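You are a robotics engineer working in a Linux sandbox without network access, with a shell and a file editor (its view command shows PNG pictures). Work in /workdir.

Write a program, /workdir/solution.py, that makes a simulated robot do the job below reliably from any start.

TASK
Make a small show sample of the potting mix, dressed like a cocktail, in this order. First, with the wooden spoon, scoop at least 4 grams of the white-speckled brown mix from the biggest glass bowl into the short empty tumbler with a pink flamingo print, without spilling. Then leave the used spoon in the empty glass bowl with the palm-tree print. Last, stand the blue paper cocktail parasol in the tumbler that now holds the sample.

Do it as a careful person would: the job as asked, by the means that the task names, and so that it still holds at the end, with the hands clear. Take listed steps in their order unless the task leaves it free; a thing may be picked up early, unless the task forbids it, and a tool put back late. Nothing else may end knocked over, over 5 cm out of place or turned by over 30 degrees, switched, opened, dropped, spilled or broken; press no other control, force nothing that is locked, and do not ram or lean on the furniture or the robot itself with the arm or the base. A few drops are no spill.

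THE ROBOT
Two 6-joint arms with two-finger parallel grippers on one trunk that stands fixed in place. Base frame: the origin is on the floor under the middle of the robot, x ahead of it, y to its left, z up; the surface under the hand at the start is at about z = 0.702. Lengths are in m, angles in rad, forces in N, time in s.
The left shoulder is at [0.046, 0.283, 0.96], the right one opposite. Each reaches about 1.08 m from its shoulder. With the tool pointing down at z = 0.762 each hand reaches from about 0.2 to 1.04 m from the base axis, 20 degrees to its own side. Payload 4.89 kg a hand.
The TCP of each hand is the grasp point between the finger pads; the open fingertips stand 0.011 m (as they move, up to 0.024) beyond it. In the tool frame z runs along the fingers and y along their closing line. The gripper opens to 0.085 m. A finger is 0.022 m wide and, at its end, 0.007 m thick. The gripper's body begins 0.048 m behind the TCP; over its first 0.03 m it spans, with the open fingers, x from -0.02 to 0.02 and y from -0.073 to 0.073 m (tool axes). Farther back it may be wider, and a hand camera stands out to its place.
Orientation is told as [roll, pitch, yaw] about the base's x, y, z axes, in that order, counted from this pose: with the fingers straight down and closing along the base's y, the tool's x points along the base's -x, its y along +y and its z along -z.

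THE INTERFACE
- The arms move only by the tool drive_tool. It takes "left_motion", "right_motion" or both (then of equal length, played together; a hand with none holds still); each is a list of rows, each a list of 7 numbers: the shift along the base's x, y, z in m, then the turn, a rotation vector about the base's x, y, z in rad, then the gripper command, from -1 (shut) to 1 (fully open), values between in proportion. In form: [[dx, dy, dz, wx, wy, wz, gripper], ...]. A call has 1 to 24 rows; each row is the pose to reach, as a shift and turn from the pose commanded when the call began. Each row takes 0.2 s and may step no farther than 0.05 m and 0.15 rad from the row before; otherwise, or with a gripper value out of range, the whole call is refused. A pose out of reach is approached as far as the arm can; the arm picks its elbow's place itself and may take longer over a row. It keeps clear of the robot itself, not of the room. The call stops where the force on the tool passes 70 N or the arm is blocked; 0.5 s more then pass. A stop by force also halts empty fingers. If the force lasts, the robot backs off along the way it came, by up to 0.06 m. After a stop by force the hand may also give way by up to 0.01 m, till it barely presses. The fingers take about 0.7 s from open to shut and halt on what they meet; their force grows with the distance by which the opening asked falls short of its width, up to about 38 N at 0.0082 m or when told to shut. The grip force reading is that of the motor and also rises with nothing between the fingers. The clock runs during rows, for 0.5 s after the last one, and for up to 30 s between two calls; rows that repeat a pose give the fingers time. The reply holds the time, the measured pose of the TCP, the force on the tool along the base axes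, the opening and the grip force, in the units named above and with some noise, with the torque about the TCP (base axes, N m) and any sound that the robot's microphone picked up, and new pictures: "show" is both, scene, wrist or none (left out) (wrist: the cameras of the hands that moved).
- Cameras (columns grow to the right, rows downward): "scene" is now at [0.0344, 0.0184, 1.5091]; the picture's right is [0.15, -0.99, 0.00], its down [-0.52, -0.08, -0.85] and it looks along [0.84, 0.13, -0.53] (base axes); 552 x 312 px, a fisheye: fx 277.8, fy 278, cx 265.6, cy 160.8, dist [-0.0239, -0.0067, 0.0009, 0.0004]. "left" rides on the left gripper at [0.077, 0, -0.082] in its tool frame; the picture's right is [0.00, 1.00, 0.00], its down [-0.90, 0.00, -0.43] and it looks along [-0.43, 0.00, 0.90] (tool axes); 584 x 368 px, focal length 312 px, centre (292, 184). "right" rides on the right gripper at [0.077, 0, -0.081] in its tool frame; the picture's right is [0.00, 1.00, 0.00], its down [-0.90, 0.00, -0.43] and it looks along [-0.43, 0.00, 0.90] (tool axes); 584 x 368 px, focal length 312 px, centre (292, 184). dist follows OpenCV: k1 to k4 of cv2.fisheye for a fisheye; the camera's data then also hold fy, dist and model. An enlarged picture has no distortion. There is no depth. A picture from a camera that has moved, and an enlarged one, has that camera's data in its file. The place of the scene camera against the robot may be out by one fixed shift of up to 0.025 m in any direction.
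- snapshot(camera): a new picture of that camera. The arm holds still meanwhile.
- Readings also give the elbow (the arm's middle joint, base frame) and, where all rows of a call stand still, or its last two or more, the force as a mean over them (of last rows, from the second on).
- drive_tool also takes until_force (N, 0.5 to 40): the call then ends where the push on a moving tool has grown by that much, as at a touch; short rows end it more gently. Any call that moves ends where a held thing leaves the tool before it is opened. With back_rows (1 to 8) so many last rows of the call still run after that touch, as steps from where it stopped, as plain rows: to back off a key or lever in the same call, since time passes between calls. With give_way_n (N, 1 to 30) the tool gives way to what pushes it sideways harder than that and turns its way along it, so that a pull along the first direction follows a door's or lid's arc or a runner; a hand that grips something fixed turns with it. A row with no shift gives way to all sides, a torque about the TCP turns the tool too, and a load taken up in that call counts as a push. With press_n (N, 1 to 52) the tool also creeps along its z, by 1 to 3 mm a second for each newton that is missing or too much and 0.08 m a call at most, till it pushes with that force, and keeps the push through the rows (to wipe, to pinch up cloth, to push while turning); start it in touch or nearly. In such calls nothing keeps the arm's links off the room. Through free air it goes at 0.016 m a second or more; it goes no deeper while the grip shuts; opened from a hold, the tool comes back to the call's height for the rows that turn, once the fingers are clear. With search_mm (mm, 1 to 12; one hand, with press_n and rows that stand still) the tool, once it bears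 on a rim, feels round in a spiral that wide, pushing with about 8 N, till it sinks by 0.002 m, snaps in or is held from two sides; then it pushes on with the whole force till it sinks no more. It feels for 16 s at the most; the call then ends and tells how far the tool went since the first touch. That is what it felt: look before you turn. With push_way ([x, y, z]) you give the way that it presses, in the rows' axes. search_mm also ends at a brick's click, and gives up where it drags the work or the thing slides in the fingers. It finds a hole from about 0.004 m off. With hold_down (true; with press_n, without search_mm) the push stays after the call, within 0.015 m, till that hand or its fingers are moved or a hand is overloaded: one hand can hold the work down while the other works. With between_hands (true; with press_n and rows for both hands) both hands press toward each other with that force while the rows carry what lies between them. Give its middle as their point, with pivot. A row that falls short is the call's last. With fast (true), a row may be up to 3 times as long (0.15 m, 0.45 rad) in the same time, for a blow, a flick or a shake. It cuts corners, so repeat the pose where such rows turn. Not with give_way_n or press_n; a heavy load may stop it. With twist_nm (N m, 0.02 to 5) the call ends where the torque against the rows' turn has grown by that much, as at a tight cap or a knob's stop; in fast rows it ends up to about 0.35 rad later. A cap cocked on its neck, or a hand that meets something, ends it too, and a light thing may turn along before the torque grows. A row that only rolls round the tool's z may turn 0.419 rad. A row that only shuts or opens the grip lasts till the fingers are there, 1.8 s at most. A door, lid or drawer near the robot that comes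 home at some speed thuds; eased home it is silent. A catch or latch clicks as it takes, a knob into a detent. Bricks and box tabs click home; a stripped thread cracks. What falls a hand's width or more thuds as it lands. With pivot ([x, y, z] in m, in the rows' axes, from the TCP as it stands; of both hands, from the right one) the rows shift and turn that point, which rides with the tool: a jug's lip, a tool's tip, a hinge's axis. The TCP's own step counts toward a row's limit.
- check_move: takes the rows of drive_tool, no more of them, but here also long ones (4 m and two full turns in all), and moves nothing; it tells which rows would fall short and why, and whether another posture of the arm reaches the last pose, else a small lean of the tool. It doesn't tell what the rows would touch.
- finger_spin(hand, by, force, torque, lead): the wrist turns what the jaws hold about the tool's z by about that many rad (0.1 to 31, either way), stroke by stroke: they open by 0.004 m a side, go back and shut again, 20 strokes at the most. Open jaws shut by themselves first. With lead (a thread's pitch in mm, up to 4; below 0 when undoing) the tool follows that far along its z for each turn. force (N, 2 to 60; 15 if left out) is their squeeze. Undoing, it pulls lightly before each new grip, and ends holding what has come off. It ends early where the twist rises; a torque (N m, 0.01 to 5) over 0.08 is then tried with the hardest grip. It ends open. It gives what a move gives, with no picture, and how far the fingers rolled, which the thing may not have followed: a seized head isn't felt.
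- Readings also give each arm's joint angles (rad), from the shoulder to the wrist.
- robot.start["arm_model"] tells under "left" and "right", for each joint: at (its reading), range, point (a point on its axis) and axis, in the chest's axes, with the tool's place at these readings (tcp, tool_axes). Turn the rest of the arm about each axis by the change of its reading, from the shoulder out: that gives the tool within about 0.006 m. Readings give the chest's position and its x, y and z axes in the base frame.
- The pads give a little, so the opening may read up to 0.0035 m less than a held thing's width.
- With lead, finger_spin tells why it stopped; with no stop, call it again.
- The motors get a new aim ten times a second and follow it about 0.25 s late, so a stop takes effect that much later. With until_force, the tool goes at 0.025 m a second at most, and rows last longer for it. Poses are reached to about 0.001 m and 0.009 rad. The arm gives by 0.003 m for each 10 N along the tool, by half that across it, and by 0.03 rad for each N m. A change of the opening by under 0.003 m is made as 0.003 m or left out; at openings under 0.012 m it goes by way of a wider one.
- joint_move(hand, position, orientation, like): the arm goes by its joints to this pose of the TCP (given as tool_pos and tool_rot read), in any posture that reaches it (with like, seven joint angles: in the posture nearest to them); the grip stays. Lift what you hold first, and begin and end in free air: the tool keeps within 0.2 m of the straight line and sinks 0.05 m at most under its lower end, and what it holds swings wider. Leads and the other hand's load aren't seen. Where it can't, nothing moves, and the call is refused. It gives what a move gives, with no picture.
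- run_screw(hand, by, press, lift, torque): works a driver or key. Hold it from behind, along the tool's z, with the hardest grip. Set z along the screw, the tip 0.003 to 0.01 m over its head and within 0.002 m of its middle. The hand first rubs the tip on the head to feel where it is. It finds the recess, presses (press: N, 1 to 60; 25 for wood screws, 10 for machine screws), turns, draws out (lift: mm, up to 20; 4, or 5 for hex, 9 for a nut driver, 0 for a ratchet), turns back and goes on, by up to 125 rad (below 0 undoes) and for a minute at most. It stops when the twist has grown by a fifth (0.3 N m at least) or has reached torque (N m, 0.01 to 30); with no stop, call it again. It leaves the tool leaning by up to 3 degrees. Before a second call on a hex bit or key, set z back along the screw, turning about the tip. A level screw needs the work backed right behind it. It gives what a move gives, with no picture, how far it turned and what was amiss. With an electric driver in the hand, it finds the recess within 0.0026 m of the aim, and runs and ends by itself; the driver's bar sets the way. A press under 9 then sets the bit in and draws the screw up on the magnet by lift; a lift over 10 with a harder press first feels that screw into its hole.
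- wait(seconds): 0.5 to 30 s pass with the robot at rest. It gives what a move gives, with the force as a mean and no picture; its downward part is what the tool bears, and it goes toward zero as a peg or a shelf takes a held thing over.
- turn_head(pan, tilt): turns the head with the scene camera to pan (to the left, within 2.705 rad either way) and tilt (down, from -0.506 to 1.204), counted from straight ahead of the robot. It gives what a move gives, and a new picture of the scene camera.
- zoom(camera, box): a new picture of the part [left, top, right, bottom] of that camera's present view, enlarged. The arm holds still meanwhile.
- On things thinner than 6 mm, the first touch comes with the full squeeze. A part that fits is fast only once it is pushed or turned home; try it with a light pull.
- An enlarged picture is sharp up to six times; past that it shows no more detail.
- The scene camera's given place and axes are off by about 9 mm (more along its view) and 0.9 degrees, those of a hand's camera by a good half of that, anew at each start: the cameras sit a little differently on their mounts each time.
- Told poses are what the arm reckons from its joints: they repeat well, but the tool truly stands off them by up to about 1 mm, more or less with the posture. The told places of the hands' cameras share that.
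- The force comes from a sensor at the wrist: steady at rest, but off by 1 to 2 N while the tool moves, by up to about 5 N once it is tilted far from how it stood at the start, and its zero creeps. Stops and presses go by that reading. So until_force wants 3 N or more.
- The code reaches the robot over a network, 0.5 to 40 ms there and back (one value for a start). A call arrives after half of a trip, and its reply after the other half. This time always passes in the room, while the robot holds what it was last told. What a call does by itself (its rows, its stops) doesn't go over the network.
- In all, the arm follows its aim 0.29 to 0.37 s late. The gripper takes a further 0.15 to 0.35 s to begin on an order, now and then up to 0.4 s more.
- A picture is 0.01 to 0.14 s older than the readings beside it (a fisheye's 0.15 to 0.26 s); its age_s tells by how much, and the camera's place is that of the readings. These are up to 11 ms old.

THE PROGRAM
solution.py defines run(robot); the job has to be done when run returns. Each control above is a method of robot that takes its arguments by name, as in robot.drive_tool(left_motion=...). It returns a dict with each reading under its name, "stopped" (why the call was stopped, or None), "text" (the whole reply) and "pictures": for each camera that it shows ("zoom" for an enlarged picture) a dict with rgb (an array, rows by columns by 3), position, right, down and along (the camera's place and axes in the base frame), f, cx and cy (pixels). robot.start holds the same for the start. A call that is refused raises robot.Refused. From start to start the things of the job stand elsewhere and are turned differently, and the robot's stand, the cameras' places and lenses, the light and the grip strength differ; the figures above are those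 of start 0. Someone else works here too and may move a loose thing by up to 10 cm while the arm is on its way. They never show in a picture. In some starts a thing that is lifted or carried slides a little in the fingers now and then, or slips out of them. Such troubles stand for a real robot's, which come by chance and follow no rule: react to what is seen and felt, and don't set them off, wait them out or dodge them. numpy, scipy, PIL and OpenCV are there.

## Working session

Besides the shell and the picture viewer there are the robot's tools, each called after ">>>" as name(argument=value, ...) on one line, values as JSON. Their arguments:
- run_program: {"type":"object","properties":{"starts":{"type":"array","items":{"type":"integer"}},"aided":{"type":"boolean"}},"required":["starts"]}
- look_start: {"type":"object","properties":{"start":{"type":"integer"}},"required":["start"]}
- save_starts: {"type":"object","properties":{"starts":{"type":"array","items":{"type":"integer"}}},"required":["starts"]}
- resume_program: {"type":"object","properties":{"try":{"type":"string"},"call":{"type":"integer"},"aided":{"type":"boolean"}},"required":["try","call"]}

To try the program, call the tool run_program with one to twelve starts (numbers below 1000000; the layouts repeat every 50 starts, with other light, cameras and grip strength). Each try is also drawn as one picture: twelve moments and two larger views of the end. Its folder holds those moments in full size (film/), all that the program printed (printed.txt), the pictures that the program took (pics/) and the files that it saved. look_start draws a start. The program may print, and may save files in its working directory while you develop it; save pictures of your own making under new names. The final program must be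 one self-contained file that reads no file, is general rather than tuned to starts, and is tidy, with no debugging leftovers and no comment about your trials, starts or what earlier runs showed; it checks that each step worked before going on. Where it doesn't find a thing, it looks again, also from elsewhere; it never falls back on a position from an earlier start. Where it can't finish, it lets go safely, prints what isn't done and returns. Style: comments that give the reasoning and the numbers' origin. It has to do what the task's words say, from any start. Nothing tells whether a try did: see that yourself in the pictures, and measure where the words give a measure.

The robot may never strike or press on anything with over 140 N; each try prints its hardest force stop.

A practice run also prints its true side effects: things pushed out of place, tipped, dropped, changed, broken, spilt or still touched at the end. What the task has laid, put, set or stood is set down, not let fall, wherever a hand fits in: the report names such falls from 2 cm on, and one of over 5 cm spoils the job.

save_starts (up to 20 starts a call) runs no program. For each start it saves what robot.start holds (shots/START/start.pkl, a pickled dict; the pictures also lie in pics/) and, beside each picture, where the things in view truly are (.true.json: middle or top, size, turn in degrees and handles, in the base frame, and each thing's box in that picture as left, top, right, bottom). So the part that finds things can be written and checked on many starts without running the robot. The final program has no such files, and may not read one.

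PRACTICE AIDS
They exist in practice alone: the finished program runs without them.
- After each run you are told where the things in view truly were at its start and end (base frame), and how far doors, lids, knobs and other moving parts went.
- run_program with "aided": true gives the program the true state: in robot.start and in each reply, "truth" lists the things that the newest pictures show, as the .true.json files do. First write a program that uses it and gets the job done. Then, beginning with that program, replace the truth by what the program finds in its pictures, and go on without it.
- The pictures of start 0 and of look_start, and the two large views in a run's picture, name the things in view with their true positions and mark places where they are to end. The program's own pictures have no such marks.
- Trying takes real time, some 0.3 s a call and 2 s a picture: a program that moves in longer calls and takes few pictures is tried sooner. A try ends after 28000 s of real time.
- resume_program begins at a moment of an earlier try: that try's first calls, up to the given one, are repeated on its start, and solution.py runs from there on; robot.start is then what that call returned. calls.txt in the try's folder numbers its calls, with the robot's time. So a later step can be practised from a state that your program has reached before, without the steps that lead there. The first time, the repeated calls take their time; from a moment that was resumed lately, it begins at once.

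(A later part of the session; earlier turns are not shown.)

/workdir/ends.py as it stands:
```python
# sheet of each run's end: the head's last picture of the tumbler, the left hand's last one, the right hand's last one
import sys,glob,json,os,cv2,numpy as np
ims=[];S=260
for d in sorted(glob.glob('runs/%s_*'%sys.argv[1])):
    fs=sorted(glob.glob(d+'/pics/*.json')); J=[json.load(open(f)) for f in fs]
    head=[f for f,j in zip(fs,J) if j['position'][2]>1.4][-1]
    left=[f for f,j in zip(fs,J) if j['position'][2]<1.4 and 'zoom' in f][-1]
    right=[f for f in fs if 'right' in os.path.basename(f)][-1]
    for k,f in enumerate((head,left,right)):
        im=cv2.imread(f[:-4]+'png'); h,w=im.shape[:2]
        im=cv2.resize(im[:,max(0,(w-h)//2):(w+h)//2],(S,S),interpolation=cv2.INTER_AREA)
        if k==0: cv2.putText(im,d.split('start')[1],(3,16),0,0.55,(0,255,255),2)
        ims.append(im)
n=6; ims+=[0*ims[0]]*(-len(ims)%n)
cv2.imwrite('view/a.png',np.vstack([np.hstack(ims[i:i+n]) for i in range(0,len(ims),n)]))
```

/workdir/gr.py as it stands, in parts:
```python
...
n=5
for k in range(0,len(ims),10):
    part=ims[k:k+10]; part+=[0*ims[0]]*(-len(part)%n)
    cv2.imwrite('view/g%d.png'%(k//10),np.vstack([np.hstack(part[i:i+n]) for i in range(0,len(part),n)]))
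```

View /workdir/view/a.png

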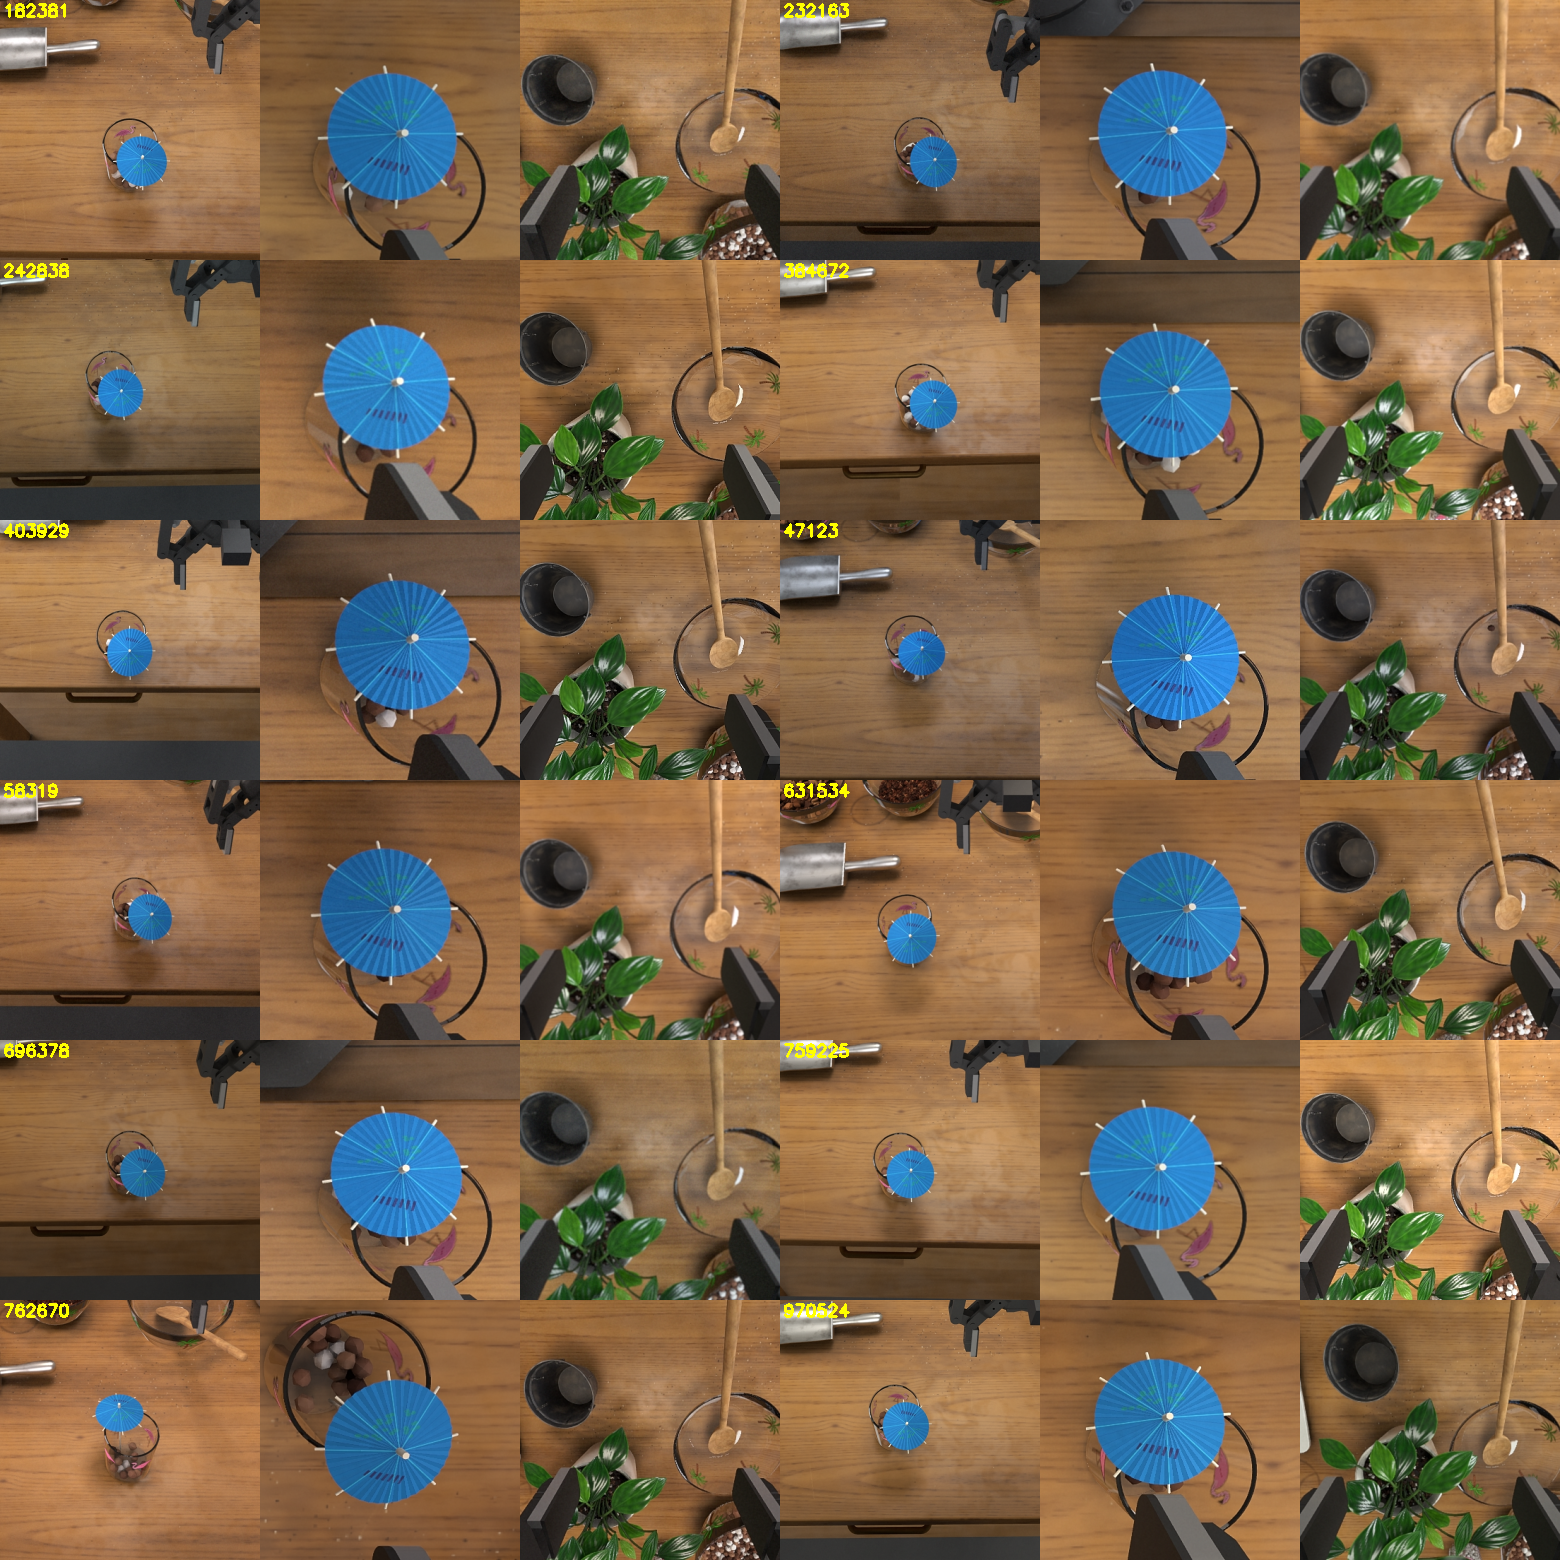

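```bash
cd /workdir; python3 - <<'EOF'
import glob,cv2,numpy as np,random
fs=sorted(glob.glob('runs/112_start47123/pics/*_right.png'))[-2:]
cv2.imwrite('view/b.png',np.hstack([cv2.resize(cv2.imread(f)[60:330,200:520],None,fx=2.2,fy=2.2,interpolation=cv2.INTER_CUBIC) for f in fs]))
done={25,13,31,34,38,28,24,22,20,23,19,29}
rest=[k for k in range(50) if k not in done]; random.shuffle(rest)
L=[50*random.randrange(30,19000)+k for k in rest]
print(L[:12]);print(L[12:24]);print(L[24:36]);print(L[36:])
EOF
```

```text
[503362, 688390, 936694, 297849, 731493, 310326, 15807, 368697, 805633, 622396, 870610, 823168]
[467641, 705354, 462398, 193900, 350915, 213605, 703806, 152909, 526737, 551908, 78311, 435871]
[642395, 132427, 487701, 835364, 150302, 469442, 444367, 746185, 194086, 726730, 584232, 243616]
[219839, 557453]
```

View /workdir/view/b.png

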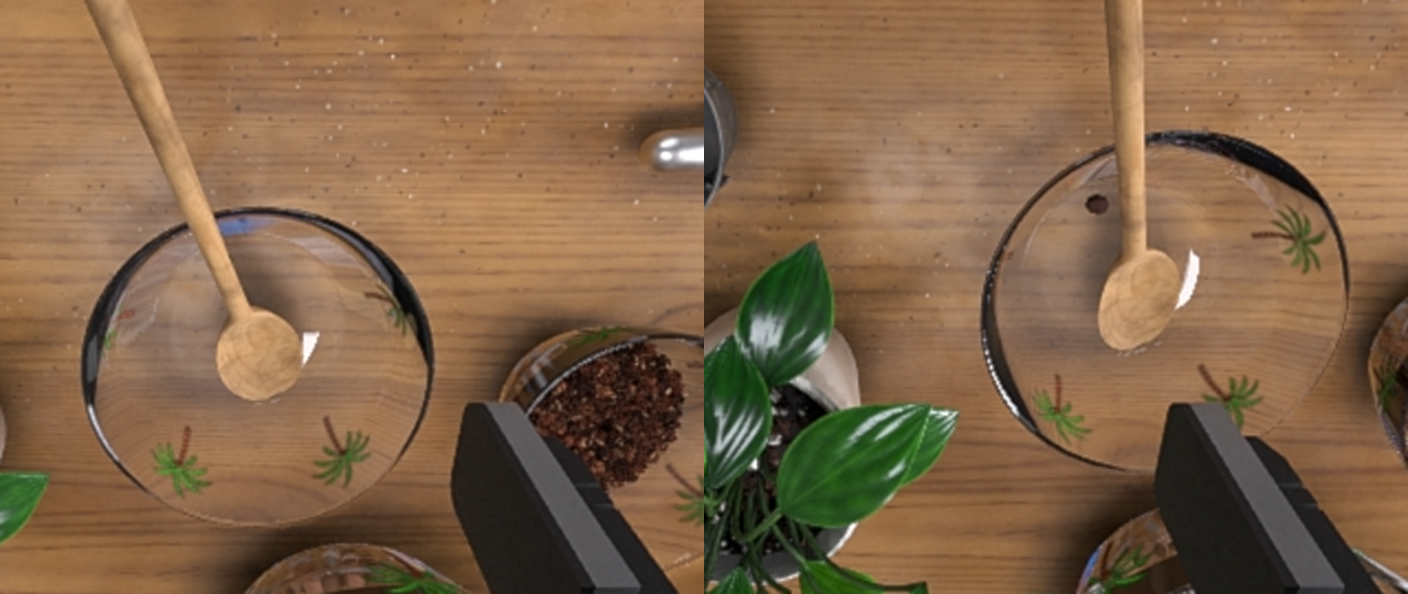

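>>> run_program(starts=[503362,688390,936694,297849,731493,310326,15807,368697,805633,622396,870610,823168], aided=false)

```text
start 503362: the program ran to its end; ended at 275 s after 350 calls; force stops 0; side effects: none; picture: runs/113_start503362/film.png
truly, at the start (base frame, m): wooden spoon middle [0.545, -0.065, 0.71], turned 88.0 degrees; big palm-print bowl middle [0.9, -0.006, 0.758], turned -90.0 degrees; flamingo tumbler middle [0.432, 0.031, 0.745], turned -37.0 degrees; medium palm-print bowl middle [0.675, -0.075, 0.742], turned -85.0 degrees; paper cocktail parasol middle [0.921, 0.219, 0.83], turned -85.0 degrees; small flamingo bowl middle [0.71, 0.295, 0.738], turned -35.0 degrees; palm-print tumbler middle [0.74, 0.435, 0.745], turned 0.0 degrees; flamingo stirrer middle [0.938, 0.229, 0.808], turned -89.0 degrees; plain glass tumbler middle [0.615, 0.425, 0.745], turned -20.0 degrees; potted tradescantia middle [0.909, 0.358, 0.863], turned -90.0 degrees; spotted paper straw middle [0.942, 0.215, 0.825], turned -88.0 degrees; potted climbing plant middle [0.79, -0.27, 0.815], turned -90.0 degrees; small nursery pot middle [0.595, -0.32, 0.744], turned -90.0 degrees; tall flamingo glass middle [0.929, 0.22, 0.782], turned -90.0 degrees; flour scoop middle [0.565, 0.23, 0.723], turned -86.0 degrees; small palm-print bowl middle [0.725, 0.125, 0.738], turned -70.0 degrees
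truly, at the end (base frame, m): wooden spoon middle [0.604, -0.109, 0.789], turned 23.0 degrees; big palm-print bowl middle [0.9, -0.006, 0.758], turned -90.0 degrees; flamingo tumbler middle [0.432, 0.031, 0.745], turned -37.0 degrees; medium palm-print bowl middle [0.675, -0.075, 0.742], turned -85.0 degrees; paper cocktail parasol middle [0.41, 0.017, 0.76], turned -88.0 degrees; plain glass tumbler middle [0.615, 0.425, 0.745], turned -20.0 degrees; small nursery pot middle [0.595, -0.32, 0.744], turned -90.0 degrees; kitchen scale tare button middle [0.549, -0.58, 0.721], slid to -0.0 (shut 0.0, open 0.002)
truly, parts that move: kitchen scale tare button slides from 0 (shut) to 2 (open) mm: -0 at the start, -0 to -0 on the way, -0 at the end; left table drawer slides from 0 (shut) to 300 (open) mm: 0 at the start, 0 to 0 on the way, 0 at the end; right table drawer slides from 0 (shut) to 300 (open) mm: 0 at the start, 0 to 0 on the way, 0 at the end; pull-out reading board slides from 0 (shut) to 150 (open) mm: 150 at the start, 150 to 150 on the way, 150 at the end
Done.

start 688390: the program ran to its end; ended at 252 s after 320 calls; force stops 0; side effects: none; picture: runs/113_start688390/film.png
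truly, at the start (base frame, m): wooden spoon middle [0.545, -0.065, 0.71], turned 88.0 degrees; big palm-print bowl middle [0.9, -0.006, 0.758], turned -90.0 degrees; flamingo tumbler middle [0.372, 0.063, 0.745], turned -147.0 degrees; medium palm-print bowl middle [0.675, -0.075, 0.742], turned -85.0 degrees; paper cocktail parasol middle [0.921, 0.219, 0.83], turned -85.0 degrees; flour scoop middle [0.565, 0.23, 0.723], turned -86.0 degrees; small flamingo bowl middle [0.71, 0.295, 0.738], turned -35.0 degrees; small palm-print bowl middle [0.725, 0.125, 0.738], turned -70.0 degrees; plain glass tumbler middle [0.615, 0.425, 0.745], turned -20.0 degrees; small nursery pot middle [0.595, -0.32, 0.744], turned -90.0 degrees; potted climbing plant middle [0.79, -0.27, 0.815], turned -90.0 degrees; palm-print tumbler middle [0.74, 0.435, 0.745], turned 0.0 degrees; spotted paper straw middle [0.942, 0.215, 0.825], turned -88.0 degrees; tall flamingo glass middle [0.929, 0.22, 0.782], turned -90.0 degrees; potted tradescantia middle [0.909, 0.358, 0.863], turned -90.0 degrees
truly, at the end (base frame, m): wooden spoon middle [0.604, -0.106, 0.788], turned 23.0 degrees; big palm-print bowl middle [0.9, -0.006, 0.758], turned -90.0 degrees; flamingo tumbler middle [0.372, 0.063, 0.745], turned -147.0 degrees; medium palm-print bowl middle [0.675, -0.075, 0.742], turned -85.0 degrees; paper cocktail parasol middle [0.351, 0.049, 0.76], turned -87.0 degrees; plain glass tumbler middle [0.615, 0.425, 0.745], turned -20.0 degrees; small nursery pot middle [0.595, -0.32, 0.744], turned -90.0 degrees; kitchen scale tare button middle [0.549, -0.58, 0.721], slid to -0.0 (shut 0.0, open 0.002)
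truly, parts that move: kitchen scale tare button slides from 0 (shut) to 2 (open) mm: -0 at the start, -0 to -0 on the way, -0 at the end; left table drawer slides from 0 (shut) to 300 (open) mm: 0 at the start, 0 to 0 on the way, 0 at the end; right table drawer slides from 0 (shut) to 300 (open) mm: 0 at the start, 0 to 0 on the way, 0 at the end; pull-out reading board slides from 0 (shut) to 150 (open) mm: 150 at the start, 150 to 150 on the way, 150 at the end
Done.

start 936694: the program ran to its end; ended at 420 s after 505 calls; force stops 0; side effects: none; picture: runs/113_start936694/film.png
truly, at the start (base frame, m): wooden spoon middle [0.496, -0.135, 0.71], turned -90.0 degrees; big palm-print bowl middle [0.85, -0.055, 0.758], turned -90.0 degrees; flamingo tumbler middle [0.293, 0.003, 0.745], turned -4.0 degrees; medium palm-print bowl middle [0.625, -0.125, 0.742], turned -85.0 degrees; paper cocktail parasol middle [0.871, 0.17, 0.83], turned -85.0 degrees; potted climbing plant middle [0.74, -0.32, 0.815], turned -90.0 degrees; small nursery pot middle [0.545, -0.37, 0.744], turned -90.0 degrees; flour scoop middle [0.515, 0.18, 0.723], turned -86.0 degrees; small flamingo bowl middle [0.66, 0.245, 0.738], turned -35.0 degrees; small palm-print bowl middle [0.675, 0.075, 0.738], turned -70.0 degrees; plain glass tumbler middle [0.565, 0.375, 0.745], turned -20.0 degrees; kitchen scale middle [0.585, -0.575, 0.711], turned -90.0 degrees; flamingo tumbler middle [0.929, -0.21, 0.745], turned -90.0 degrees; palm-print tumbler middle [0.69, 0.385, 0.745], turned 0.0 degrees
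truly, at the end (base frame, m): wooden spoon middle [0.544, -0.111, 0.789], turned 25.0 degrees; big palm-print bowl middle [0.85, -0.055, 0.758], turned -90.0 degrees; flamingo tumbler middle [0.293, 0.003, 0.745], turned -4.0 degrees; medium palm-print bowl middle [0.615, -0.077, 0.742], turned -85.0 degrees; paper cocktail parasol middle [0.272, -0.009, 0.76], turned -85.0 degrees; small nursery pot middle [0.545, -0.37, 0.744], turned -90.0 degrees; plain glass tumbler middle [0.565, 0.375, 0.745], turned -20.0 degrees; kitchen scale tare button middle [0.499, -0.63, 0.721], slid to -0.0 (shut 0.0, open 0.002)
truly, parts that move: left table drawer slides from 0 (shut) to 300 (open) mm: 0 at the start, 0 to 0 on the way, 0 at the end; right table drawer slides from 0 (shut) to 300 (open) mm: 0 at the start, 0 to 0 on the way, 0 at the end; pull-out reading board slides from 0 (shut) to 150 (open) mm: 150 at the start, 150 to 150 on the way, 150 at the end; kitchen scale tare button slides from 0 (shut) to 2 (open) mm: -0 at the start, -0 to -0 on the way, -0 at the end
Done.

start 297849: the program ran to its end; ended at 268 s after 341 calls; force stops 0; side effects: none; picture: runs/113_start297849/film.png
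truly, at the start (base frame, m): wooden spoon middle [0.495, -0.115, 0.71], turned 88.0 degrees; big palm-print bowl middle [0.85, -0.056, 0.758], turned -90.0 degrees; flamingo tumbler middle [0.343, 0.04, 0.745], turned 66.0 degrees; medium palm-print bowl middle [0.625, -0.125, 0.742], turned -85.0 degrees; paper cocktail parasol middle [0.871, 0.169, 0.83], turned -85.0 degrees; potted climbing plant middle [0.74, -0.32, 0.815], turned -90.0 degrees; small nursery pot middle [0.545, -0.37, 0.744], turned -90.0 degrees; plain glass tumbler middle [0.565, 0.375, 0.745], turned -20.0 degrees; small flamingo bowl middle [0.66, 0.245, 0.738], turned -35.0 degrees; flour scoop middle [0.515, 0.18, 0.723], turned -86.0 degrees; palm-print tumbler middle [0.69, 0.385, 0.745], turned 0.0 degrees; kitchen scale middle [0.585, -0.575, 0.711], turned -90.0 degrees; small palm-print bowl middle [0.675, 0.075, 0.738], turned -70.0 degrees; potted tradescantia middle [0.859, 0.309, 0.863], turned -90.0 degrees; flamingo tumbler middle [0.929, -0.21, 0.745], turned -90.0 degrees
truly, at the end (base frame, m): wooden spoon middle [0.597, -0.181, 0.789], turned 16.0 degrees; big palm-print bowl middle [0.85, -0.056, 0.758], turned -90.0 degrees; flamingo tumbler middle [0.343, 0.04, 0.745], turned 66.0 degrees; medium palm-print bowl middle [0.672, -0.161, 0.742], turned -86.0 degrees; paper cocktail parasol middle [0.324, 0.024, 0.76], turned -84.0 degrees; small nursery pot middle [0.545, -0.37, 0.744], turned -90.0 degrees; plain glass tumbler middle [0.565, 0.375, 0.745], turned -20.0 degrees; kitchen scale tare button middle [0.499, -0.63, 0.721], slid to -0.0 (shut 0.0, open 0.002)
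truly, parts that move: kitchen scale tare button slides from 0 (shut) to 2 (open) mm: -0 at the start, -0 to -0 on the way, -0 at the end; left table drawer slides from 0 (shut) to 300 (open) mm: 0 at the start, 0 to 0 on the way, 0 at the end; pull-out reading board slides from 0 (shut) to 150 (open) mm: 150 at the start, 150 to 150 on the way, 150 at the end
Done.

start 731493: the program ran to its end; ended at 260 s after 360 calls; force stops 0; side effects: none; picture: runs/113_start731493/film.png
truly, at the start (base frame, m): wooden spoon middle [0.529, -0.148, 0.71], turned -87.0 degrees; big palm-print bowl middle [0.95, -0.056, 0.758], turned -90.0 degrees; flamingo tumbler middle [0.434, 0.029, 0.745], turned -26.0 degrees; medium palm-print bowl middle [0.725, -0.125, 0.742], turned -85.0 degrees; paper cocktail parasol middle [0.971, 0.169, 0.83], turned -85.0 degrees; potted climbing plant middle [0.84, -0.32, 0.815], turned -90.0 degrees; small nursery pot middle [0.645, -0.37, 0.744], turned -90.0 degrees; flour scoop middle [0.615, 0.18, 0.723], turned -86.0 degrees; plain glass tumbler middle [0.665, 0.375, 0.745], turned -20.0 degrees; small flamingo bowl middle [0.76, 0.245, 0.738], turned -35.0 degrees; small palm-print bowl middle [0.775, 0.075, 0.738], turned -70.0 degrees
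truly, at the end (base frame, m): wooden spoon middle [0.651, -0.149, 0.789], turned 19.0 degrees; big palm-print bowl middle [0.95, -0.056, 0.758], turned -90.0 degrees; flamingo tumbler middle [0.434, 0.029, 0.745], turned -26.0 degrees; medium palm-print bowl middle [0.725, -0.125, 0.742], turned -85.0 degrees; paper cocktail parasol middle [0.411, 0.017, 0.76], turned -83.0 degrees
truly, parts that move: left table drawer slides from 0 (shut) to 300 (open) mm: 0 at the start, 0 to 0 on the way, 0 at the end; pull-out reading board slides from 0 (shut) to 150 (open) mm: 150 at the start, 150 to 150 on the way, 150 at the end
Done.

start 310326: the program ran to its end; ended at 273 s after 348 calls; force stops 0; side effects: none; picture: runs/113_start310326/film.png
truly, at the start (base frame, m): wooden spoon middle [0.427, -0.085, 0.71], turned -70.0 degrees; big palm-print bowl middle [0.85, -0.006, 0.758], turned -90.0 degrees; flamingo tumbler middle [0.263, 0.011, 0.745], turned -56.0 degrees; medium palm-print bowl middle [0.625, -0.075, 0.742], turned -85.0 degrees; paper cocktail parasol middle [0.871, 0.219, 0.83], turned -85.0 degrees; small flamingo bowl middle [0.66, 0.295, 0.738], turned -35.0 degrees; small palm-print bowl middle [0.675, 0.125, 0.738], turned -70.0 degrees; flour scoop middle [0.515, 0.23, 0.723], turned -86.0 degrees; flamingo stirrer middle [0.888, 0.229, 0.808], turned -89.0 degrees; plain glass tumbler middle [0.565, 0.425, 0.745], turned -20.0 degrees; palm-print tumbler middle [0.69, 0.435, 0.745], turned 0.0 degrees; tall flamingo glass middle [0.879, 0.22, 0.782], turned -90.0 degrees; potted climbing plant middle [0.74, -0.27, 0.815], turned -90.0 degrees; potted tradescantia middle [0.859, 0.359, 0.863], turned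 -90.0 degrees; small nursery pot middle [0.545, -0.32, 0.744], turned -90.0 degrees
truly, at the end (base frame, m): wooden spoon middle [0.554, -0.109, 0.789], turned 24.0 degrees; big palm-print bowl middle [0.85, -0.006, 0.758], turned -90.0 degrees; flamingo tumbler middle [0.263, 0.011, 0.745], turned -56.0 degrees; medium palm-print bowl middle [0.625, -0.075, 0.742], turned -85.0 degrees; paper cocktail parasol middle [0.241, -0.002, 0.76], turned -83.0 degrees; plain glass tumbler middle [0.565, 0.425, 0.745], turned -20.0 degrees; small nursery pot middle [0.545, -0.32, 0.744], turned -90.0 degrees; kitchen scale tare button middle [0.499, -0.58, 0.721], slid to -0.0 (shut 0.0, open 0.002)
truly, parts that move: kitchen scale tare button slides from 0 (shut) to 2 (open) mm: -0 at the start, -0 to -0 on the way, -0 at the end; left table drawer slides from 0 (shut) to 300 (open) mm: 0 at the start, 0 to 0 on the way, 0 at the end; right table drawer slides from 0 (shut) to 300 (open) mm: 0 at the start, 0 to 0 on the way, 0 at the end; pull-out reading board slides from 0 (shut) to 150 (open) mm: 150 at the start, 150 to 150 on the way, 150 at the end
Done.

start 15807: the program ran to its end; ended at 260 s after 320 calls; force stops 0; side effects: none; picture: runs/113_start15807/film.png
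truly, at the start (base frame, m): wooden spoon middle [0.569, -0.176, 0.71], turned -88.0 degrees; big palm-print bowl middle [0.95, -0.106, 0.758], turned -90.0 degrees; flamingo tumbler middle [0.384, -0.041, 0.745], turned -170.0 degrees; medium palm-print bowl middle [0.725, -0.175, 0.742], turned -85.0 degrees; paper cocktail parasol middle [0.971, 0.119, 0.83], turned -85.0 degrees; potted climbing plant middle [0.84, -0.37, 0.815], turned -90.0 degrees; small nursery pot middle [0.645, -0.42, 0.744], turned -90.0 degrees; flour scoop middle [0.615, 0.13, 0.723], turned -86.0 degrees; plain glass tumbler middle [0.665, 0.325, 0.745], turned -20.0 degrees; small flamingo bowl middle [0.76, 0.195, 0.738], turned -35.0 degrees; small palm-print bowl middle [0.775, 0.025, 0.738], turned -70.0 degrees; palm-print tumbler middle [0.79, 0.335, 0.745], turned 0.0 degrees; kitchen scale middle [0.685, -0.625, 0.711], turned -90.0 degrees; flamingo tumbler middle [1.029, -0.26, 0.745], turned -90.0 degrees; left table drawer middle [0.505, 0.007, 0.597], slid to 0.0 (shut 0.0, open 0.3)
truly, at the end (base frame, m): wooden spoon middle [0.649, -0.195, 0.789], turned 14.0 degrees; big palm-print bowl middle [0.95, -0.106, 0.758], turned -90.0 degrees; flamingo tumbler middle [0.384, -0.041, 0.745], turned -170.0 degrees; medium palm-print bowl middle [0.725, -0.175, 0.742], turned -85.0 degrees; paper cocktail parasol middle [0.362, -0.053, 0.76], turned -85.0 degrees
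truly, parts that move: left table drawer slides from 0 (shut) to 300 (open) mm: 0 at the start, 0 to 0 on the way, 0 at the end
Done.

start 368697: the program ran to its end; ended at 305 s after 408 calls; force stops 0; side effects: none; picture: runs/113_start368697/film.png
truly, at the start (base frame, m): wooden spoon middle [0.545, -0.115, 0.71], turned 88.0 degrees; big palm-print bowl middle [0.9, -0.056, 0.758], turned -90.0 degrees; flamingo tumbler middle [0.319, -0.014, 0.745], turned 169.0 degrees; medium palm-print bowl middle [0.675, -0.125, 0.742], turned -85.0 degrees; paper cocktail parasol middle [0.921, 0.169, 0.83], turned -85.0 degrees; potted climbing plant middle [0.79, -0.32, 0.815], turned -90.0 degrees; flour scoop middle [0.565, 0.18, 0.723], turned -86.0 degrees; small nursery pot middle [0.595, -0.37, 0.744], turned -90.0 degrees; plain glass tumbler middle [0.615, 0.375, 0.745], turned -20.0 degrees; small flamingo bowl middle [0.71, 0.245, 0.738], turned -35.0 degrees; small palm-print bowl middle [0.725, 0.075, 0.738], turned -70.0 degrees; palm-print tumbler middle [0.74, 0.385, 0.745], turned 0.0 degrees; flamingo tumbler middle [0.979, -0.21, 0.745], turned -90.0 degrees
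truly, at the end (base frame, m): wooden spoon middle [0.601, -0.151, 0.789], turned 19.0 degrees; big palm-print bowl middle [0.9, -0.056, 0.758], turned -90.0 degrees; flamingo tumbler middle [0.319, -0.014, 0.745], turned 169.0 degrees; medium palm-print bowl middle [0.675, -0.125, 0.742], turned -85.0 degrees; paper cocktail parasol middle [0.31, -0.019, 0.758], turned -84.0 degrees; small nursery pot middle [0.595, -0.37, 0.744], turned -90.0 degrees; plain glass tumbler middle [0.615, 0.375, 0.745], turned -20.0 degrees
truly, parts that move: kitchen scale tare button slides from 0 (shut) to 2 (open) mm: -0 at the start, -0 to -0 on the way, -0 at the end; left table drawer slides from 0 (shut) to 300 (open) mm: 0 at the start, 0 to 0 on the way, 0 at the end; right table drawer slides from 0 (shut) to 300 (open) mm: 0 at the start, 0 to 0 on the way, 0 at the end; pull-out reading board slides from 0 (shut) to 150 (open) mm: 150 at the start, 150 to 150 on the way, 150 at the end
Done.

start 805633: the program ran to its end; ended at 309 s after 407 calls; force stops 0; side effects: none; picture: runs/113_start805633/film.png
truly, at the start (base frame, m): wooden spoon middle [0.545, -0.115, 0.71], turned 88.0 degrees; big palm-print bowl middle [0.9, -0.056, 0.758], turned -90.0 degrees; flamingo tumbler middle [0.421, 0.04, 0.745], turned 104.0 degrees; medium palm-print bowl middle [0.675, -0.125, 0.742], turned -85.0 degrees; paper cocktail parasol middle [0.921, 0.169, 0.83], turned -85.0 degrees; plain glass tumbler middle [0.615, 0.375, 0.745], turned -20.0 degrees; small nursery pot middle [0.595, -0.37, 0.744], turned -90.0 degrees; flour scoop middle [0.565, 0.18, 0.723], turned -86.0 degrees; small flamingo bowl middle [0.71, 0.245, 0.738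], turned -35.0 degrees; potted climbing plant middle [0.79, -0.32, 0.815], turned -90.0 degrees; palm-print tumbler middle [0.74, 0.385, 0.745], turned 0.0 degrees; small palm-print bowl middle [0.725, 0.075, 0.738], turned -70.0 degrees
truly, at the end (base frame, m): wooden spoon middle [0.555, -0.207, 0.789], turned 14.0 degrees; big palm-print bowl middle [0.9, -0.056, 0.758], turned -90.0 degrees; flamingo tumbler middle [0.421, 0.04, 0.745], turned 104.0 degrees; medium palm-print bowl middle [0.632, -0.189, 0.742], turned -84.0 degrees; paper cocktail parasol middle [0.4, 0.026, 0.76], turned -86.0 degrees; small nursery pot middle [0.595, -0.37, 0.744], turned -90.0 degrees; plain glass tumbler middle [0.615, 0.375, 0.745], turned -20.0 degrees
truly, parts that move: kitchen scale tare button slides from 0 (shut) to 2 (open) mm: -0 at the start, -0 to -0 on the way, -0 at the end; left table drawer slides from 0 (shut) to 300 (open) mm: 0 at the start, 0 to 0 on the way, 0 at the end; right table drawer slides from 0 (shut) to 300 (open) mm: 0 at the start, 0 to 0 on the way, 0 at the end; pull-out reading board slides from 0 (shut) to 150 (open) mm: 150 at the start, 150 to 150 on the way, 150 at the end
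Done.

start 622396: the program ran to its end; ended at 346 s after 413 calls; force stops 0; side effects: none; picture: runs/113_start622396/film.png
truly, at the start (base frame, m): wooden spoon middle [0.545, -0.115, 0.71], turned 88.0 degrees; big palm-print bowl middle [0.954, -0.027, 0.758], turned 177.0 degrees; flamingo tumbler middle [0.409, 0.018, 0.745], turned 74.0 degrees; medium palm-print bowl middle [0.675, -0.125, 0.742], turned -85.0 degrees; paper cocktail parasol middle [0.921, 0.169, 0.83], turned -85.0 degrees; flour scoop middle [0.565, 0.18, 0.723], turned -86.0 degrees; small flamingo bowl middle [0.71, 0.245, 0.738], turned -35.0 degrees; plain glass tumbler middle [0.615, 0.375, 0.745], turned -20.0 degrees; small palm-print bowl middle [0.725, 0.075, 0.738], turned -70.0 degrees; small nursery pot middle [0.595, -0.37, 0.744], turned -90.0 degrees; potted climbing plant middle [0.79, -0.32, 0.815], turned -90.0 degrees; palm-print tumbler middle [0.74, 0.385, 0.745], turned 0.0 degrees
truly, at the end (base frame, m): wooden spoon middle [0.602, -0.152, 0.789], turned 19.0 degrees; big palm-print bowl middle [0.954, -0.027, 0.758], turned 177.0 degrees; flamingo tumbler middle [0.409, 0.018, 0.745], turned 74.0 degrees; medium palm-print bowl middle [0.675, -0.125, 0.742], turned -85.0 degrees; paper cocktail parasol middle [0.39, 0.003, 0.759], turned -86.0 degrees; small nursery pot middle [0.595, -0.37, 0.744], turned -90.0 degrees; plain glass tumbler middle [0.615, 0.375, 0.745], turned -20.0 degrees
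truly, parts that move: kitchen scale tare button slides from 0 (shut) to 2 (open) mm: -0 at the start, -0 to -0 on the way, -0 at the end; left table drawer slides from 0 (shut) to 300 (open) mm: 0 at the start, 0 to 0 on the way, 0 at the end; right table drawer slides from 0 (shut) to 300 (open) mm: 0 at the start, 0 to 0 on the way, 0 at the end
Done.

start 870610: the program ran to its end; ended at 252 s after 315 calls; force stops 0; side effects: none; picture: runs/113_start870610/film.png
truly, at the start (base frame, m): wooden spoon middle [0.495, -0.115, 0.71], turned 88.0 degrees; big palm-print bowl middle [0.85, -0.056, 0.758], turned -90.0 degrees; flamingo tumbler middle [0.402, 0.018, 0.745], turned -31.0 degrees; medium palm-print bowl middle [0.625, -0.125, 0.742], turned -85.0 degrees; paper cocktail parasol middle [0.871, 0.169, 0.83], turned -85.0 degrees; potted climbing plant middle [0.74, -0.32, 0.815], turned -90.0 degrees; flamingo stirrer middle [0.888, 0.179, 0.808], turned -89.0 degrees; small nursery pot middle [0.545, -0.37, 0.744], turned -90.0 degrees; small flamingo bowl middle [0.66, 0.245, 0.738], turned -35.0 degrees; spotted paper straw middle [0.892, 0.165, 0.825], turned -88.0 degrees; small palm-print bowl middle [0.675, 0.075, 0.738], turned -70.0 degrees; potted tradescantia middle [0.859, 0.309, 0.863], turned -90.0 degrees; tall flamingo glass middle [0.879, 0.17, 0.782], turned -90.0 degrees; palm-print tumbler middle [0.69, 0.385, 0.745], turned 0.0 degrees; flour scoop middle [0.515, 0.18, 0.723], turned -86.0 degrees; plain glass tumbler middle [0.565, 0.375, 0.745], turned -20.0 degrees
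truly, at the end (base frame, m): wooden spoon middle [0.551, -0.151, 0.789], turned 20.0 degrees; big palm-print bowl middle [0.85, -0.056, 0.758], turned -90.0 degrees; flamingo tumbler middle [0.402, 0.018, 0.745], turned -31.0 degrees; medium palm-print bowl middle [0.625, -0.125, 0.742], turned -85.0 degrees; paper cocktail parasol middle [0.38, 0.005, 0.76], turned -85.0 degrees; small nursery pot middle [0.545, -0.37, 0.744], turned -90.0 degrees; plain glass tumbler middle [0.565, 0.375, 0.745], turned -20.0 degrees; kitchen scale tare button middle [0.499, -0.63, 0.721], slid to -0.0 (shut 0.0, open 0.002)
truly, parts that move: left table drawer slides from 0 (shut) to 300 (open) mm: 0 at the start, 0 to 0 on the way, 0 at the end; pull-out reading board slides from 0 (shut) to 150 (open) mm: 150 at the start, 150 to 150 on the way, 150 at the end; kitchen scale tare button slides from 0 (shut) to 2 (open) mm: -0 at the start, -0 to -0 on the way, -0 at the end
Done.

start 823168: the program ran to its end; ended at 252 s after 315 calls; force stops 0; side effects: none; picture: runs/113_start823168/film.png
truly, at the start (base frame, m): wooden spoon middle [0.545, -0.165, 0.71], turned 88.0 degrees; big palm-print bowl middle [0.9, -0.106, 0.758], turned -90.0 degrees; flamingo tumbler middle [0.331, -0.028, 0.745], turned 107.0 degrees; medium palm-print bowl middle [0.675, -0.175, 0.742], turned -85.0 degrees; paper cocktail parasol middle [0.921, 0.119, 0.83], turned -85.0 degrees; flour scoop middle [0.565, 0.13, 0.723], turned -86.0 degrees; small flamingo bowl middle [0.71, 0.195, 0.738], turned -35.0 degrees; small palm-print bowl middle [0.725, 0.025, 0.738], turned -70.0 degrees; plain glass tumbler middle [0.615, 0.325, 0.745], turned -20.0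 degrees; small nursery pot middle [0.595, -0.42, 0.744], turned -90.0 degrees; palm-print tumbler middle [0.74, 0.335, 0.745], turned 0.0 degrees; potted climbing plant middle [0.79, -0.37, 0.815], turned -90.0 degrees; left table drawer middle [0.455, 0.007, 0.597], slid to 0.0 (shut 0.0, open 0.3); tall flamingo glass middle [0.929, 0.12, 0.782], turned -90.0 degrees
truly, at the end (base frame, m): wooden spoon middle [0.6, -0.196, 0.789], turned 15.0 degrees; big palm-print bowl middle [0.9, -0.106, 0.758], turned -90.0 degrees; flamingo tumbler middle [0.331, -0.028, 0.745], turned 107.0 degrees; medium palm-print bowl middle [0.675, -0.175, 0.742], turned -85.0 degrees; paper cocktail parasol middle [0.309, -0.042, 0.76], turned -88.0 degrees; small nursery pot middle [0.595, -0.42, 0.744], turned -90.0 degrees
truly, parts that move: left table drawer slides from 0 (shut) to 300 (open) mm: 0 at the start, 0 to 0 on the way, 0 at the end; right table drawer slides from 0 (shut) to 300 (open) mm: 0 at the start, 0 to 0 on the way, 0 at the end; pull-out reading board slides from 0 (shut) to 150 (open) mm: 150 at the start, 150 to 150 on the way, 150 at the end
Done.
```

```bash
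cd /workdir; sed -i 's/S=380/S=260/; s/^n=5$/n=6/; s/range(0,len(ims),10)/range(0,len(ims),18)/; s/ims\[k:k+10\]/ims[k:k+18]/; s/k\/\/10/k\/\/18/' gr.py; rm view/g?.png; python3 gr.py 113 | awk '{print $1,$2,$3}' | sed 's/runs.113_start//' | tr '\n' ';'; python3 ends.py 113; cat > sig.py <<'EOF'
import sys,glob,difflib
def sig(d):
    L=[l.split() for l in open(d+'/calls.txt')]
    L=[(int(l[0]),float(l[1]),l[3]) for l in L if l[3]!='check_move']
    out=[]
    for n,t,k in L:
        c={'drive_tool':'d','snapshot':'S','zoom':'z'}.get(k,'w')
        out.append((c,n,t))
    return out
base=''.join(c for c,_,_ in sig('runs/112_start759225'))
for d in sorted(glob.glob('runs/%s_*'%sys.argv[1])):
    s=sig(d); t=''.join(c for c,_,_ in s); ev=[]
    for op,a,b,c,e in difflib.SequenceMatcher(None,base,t,autojunk=False).get_opcodes():
        if op!='equal' and (e-c>3 or b-a>3): ev.append('%s@%d(%.0fs):%s'%(op[0],s[min(c,len(s)-1)][1],s[min(c,len(s)-1)][2],t[c:e] if e-c<60 else t[c:c+50]+'..%d'%(e-c)))
    print(d.split('start')[1],*ev)
EOF
echo; python3 sig.py 113
```

```text
15807 210_zoom.json 14.5;297849 237_zoom.json 20.2;310326 244_zoom.json 14.0;368697 208_zoom.json 14.3;503362 243_zoom.json 17.4;622396 210_zoom.json 11.5;622396 301_zoom.json 13.1;688390 209_zoom.json 14.3;731493 216_zoom.json 13.7;805633 307_zoom.json 14.3;823168 209_zoom.json 13.6;870610 209_zoom.json 12.6;936694 322_zoom.json 9.9;936694 412_zoom.json 19.7;
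15807
297849 i@58(36s):dSdSddzdzdzdd
310326 i@69(43s):zdzdzdzdzddddSdS
368697 i@310(247s):zzdzdzdzddzddzdzzdzdzdzddzddzdzzdzdzdzddz
503362 i@58(36s):dSdSddzdzdzdzdzdd
622396 i@242(214s):ddzdzdddddzdzddddzzddSdSdzdzdzdzdzdzdddzdzdddd
688390
731493 i@293(222s):ddzdzzdzdzdzddzd
805633 i@58(34s):dSdSddzdzdzdddSdSddzdzdzdzdzddzdddzddddd
823168
870610
936694 i@58(35s):dSdSddzdzdzdzdzdddddSdSddzdzdzdzdzddzdddzddddd i@346(289s):ddzdzdddddzdzddddzzddSdSdzdzdzdzdzdzdddzdzdddd
```

View /workdir/view/g0.png

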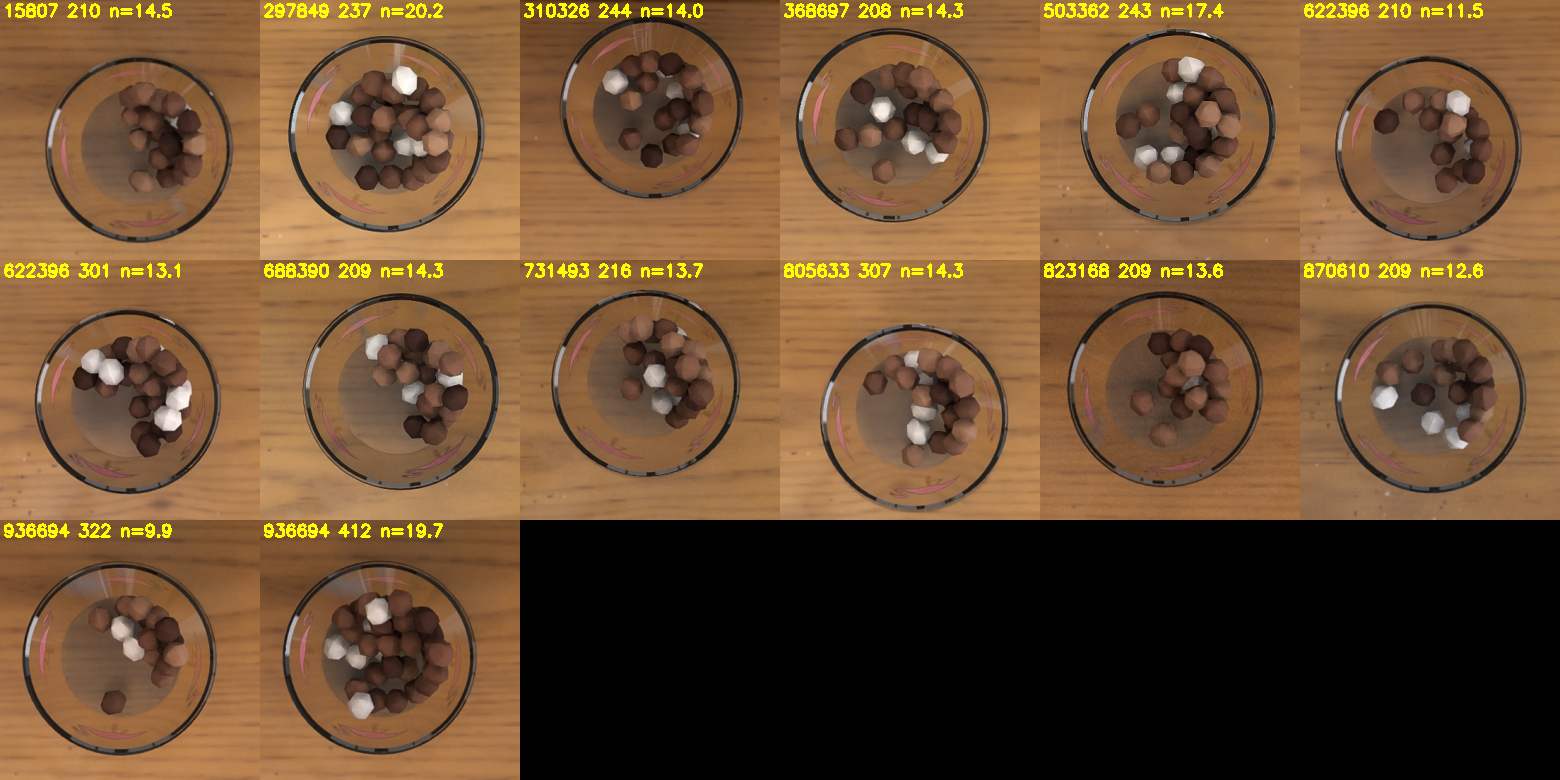

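View /workdir/view/a.png

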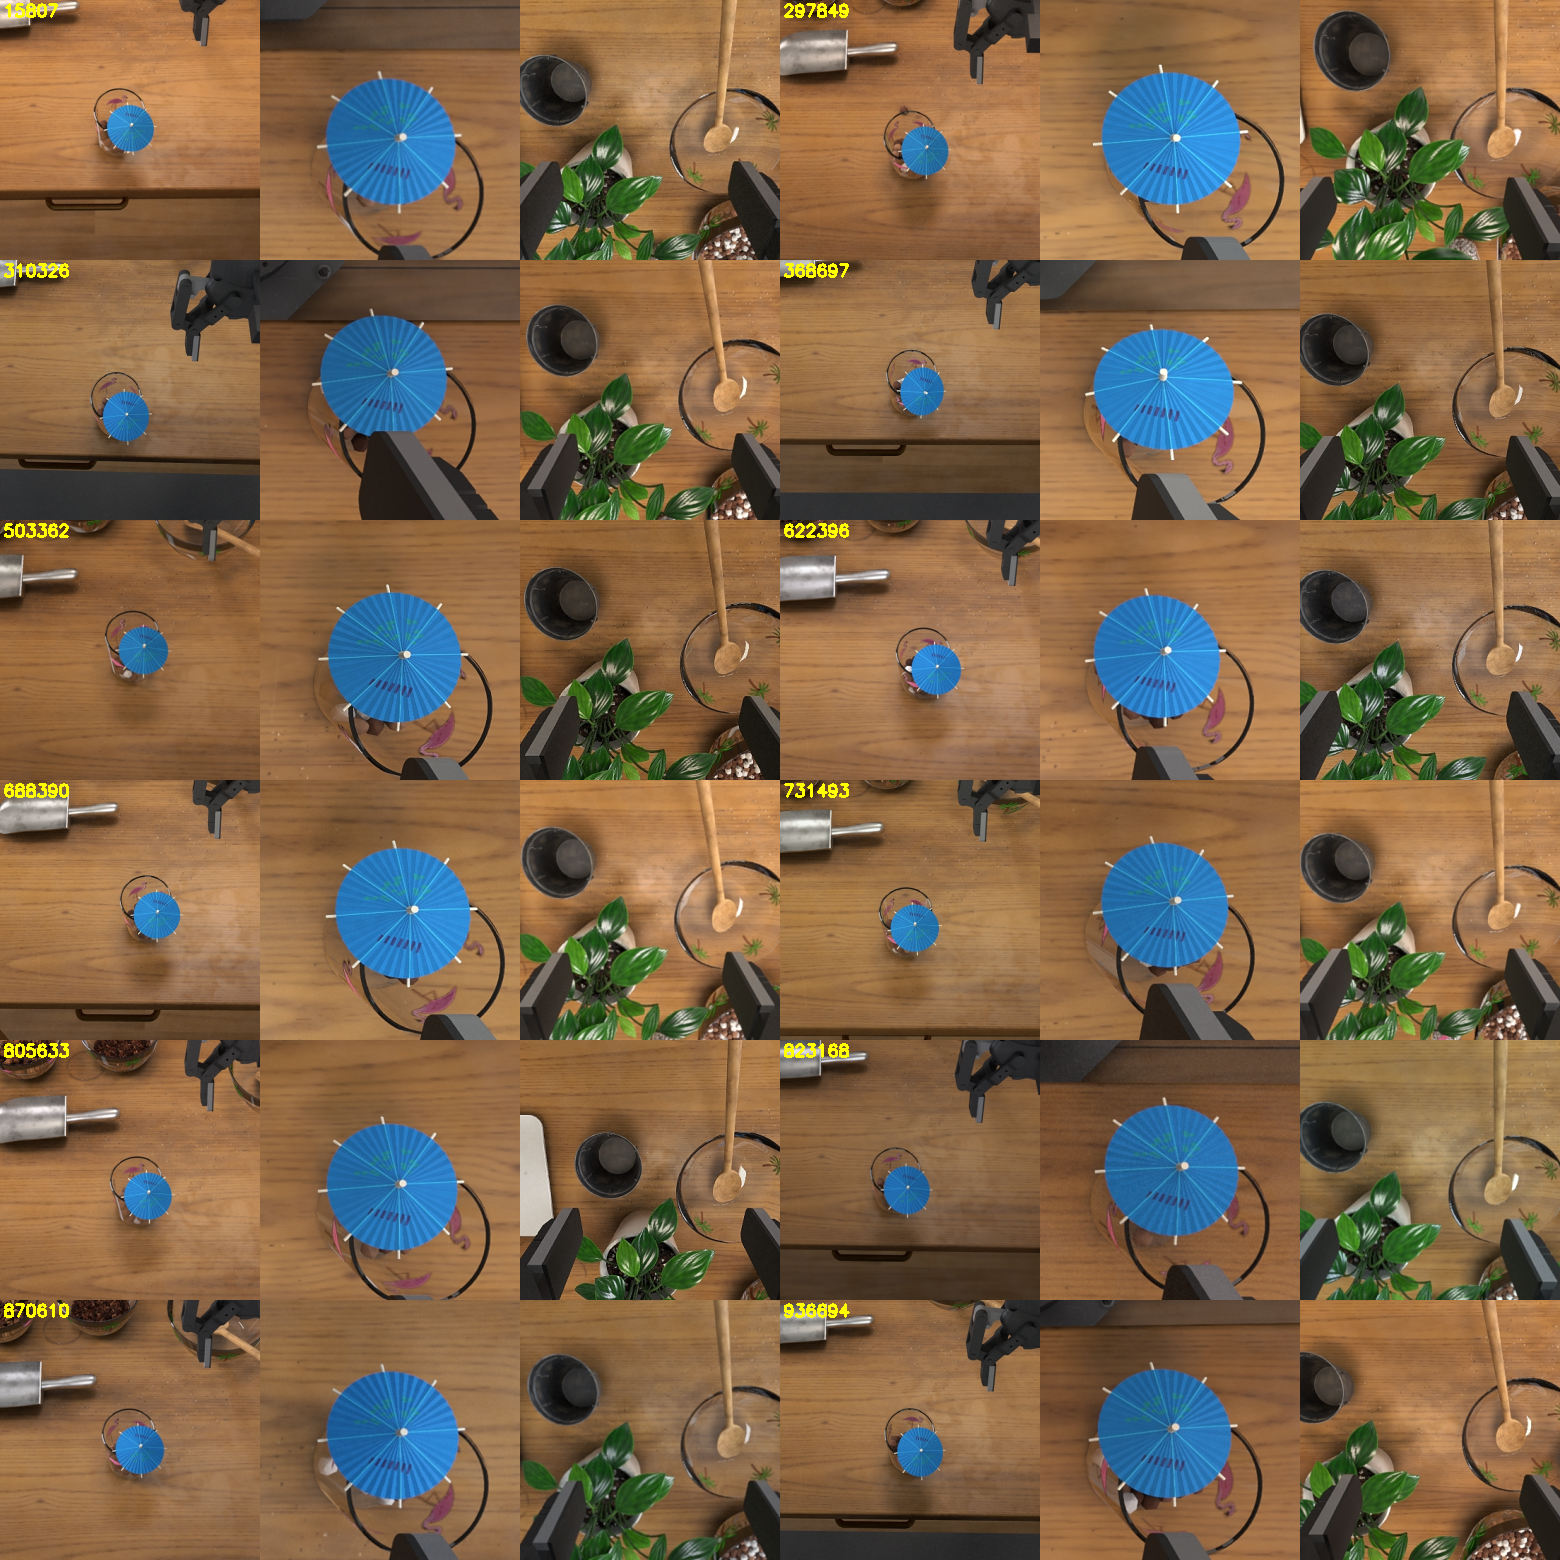

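```bash
cd /workdir; cat > pq.py <<'EOF'
import sys,glob,cv2,numpy as np,os
S=int(sys.argv[1]); rows=[]; n=1560//S
for spec in sys.argv[2:]:
    r,lo,hi=spec.split(':'); ims=[]
    for f in sorted(glob.glob(f'runs/*_start{r}/pics/*.png')):
        if not int(lo)<=int(os.path.basename(f)[:3])<=int(hi): continue
        im=cv2.imread(f); h,w=im.shape[:2]
        c=cv2.resize(im[:,max(0,(w-h)//2):(w+h)//2],(S,S),interpolation=cv2.INTER_AREA)
        cv2.putText(c,r+' '+os.path.basename(f)[:5],(2,14),0,0.5,(0,255,255),1); ims.append(c)
    ims+=[0*ims[0]]*(-len(ims)%n)
    rows+=[np.hstack(ims[i:i+n]) for i in range(0,len(ims),n)]
cv2.imwrite('view/a.png',np.vstack(rows))
EOF
python3 pq.py 195 368697:316:440 731493:308:352 297849:200:237
```

```text
(no output)
```

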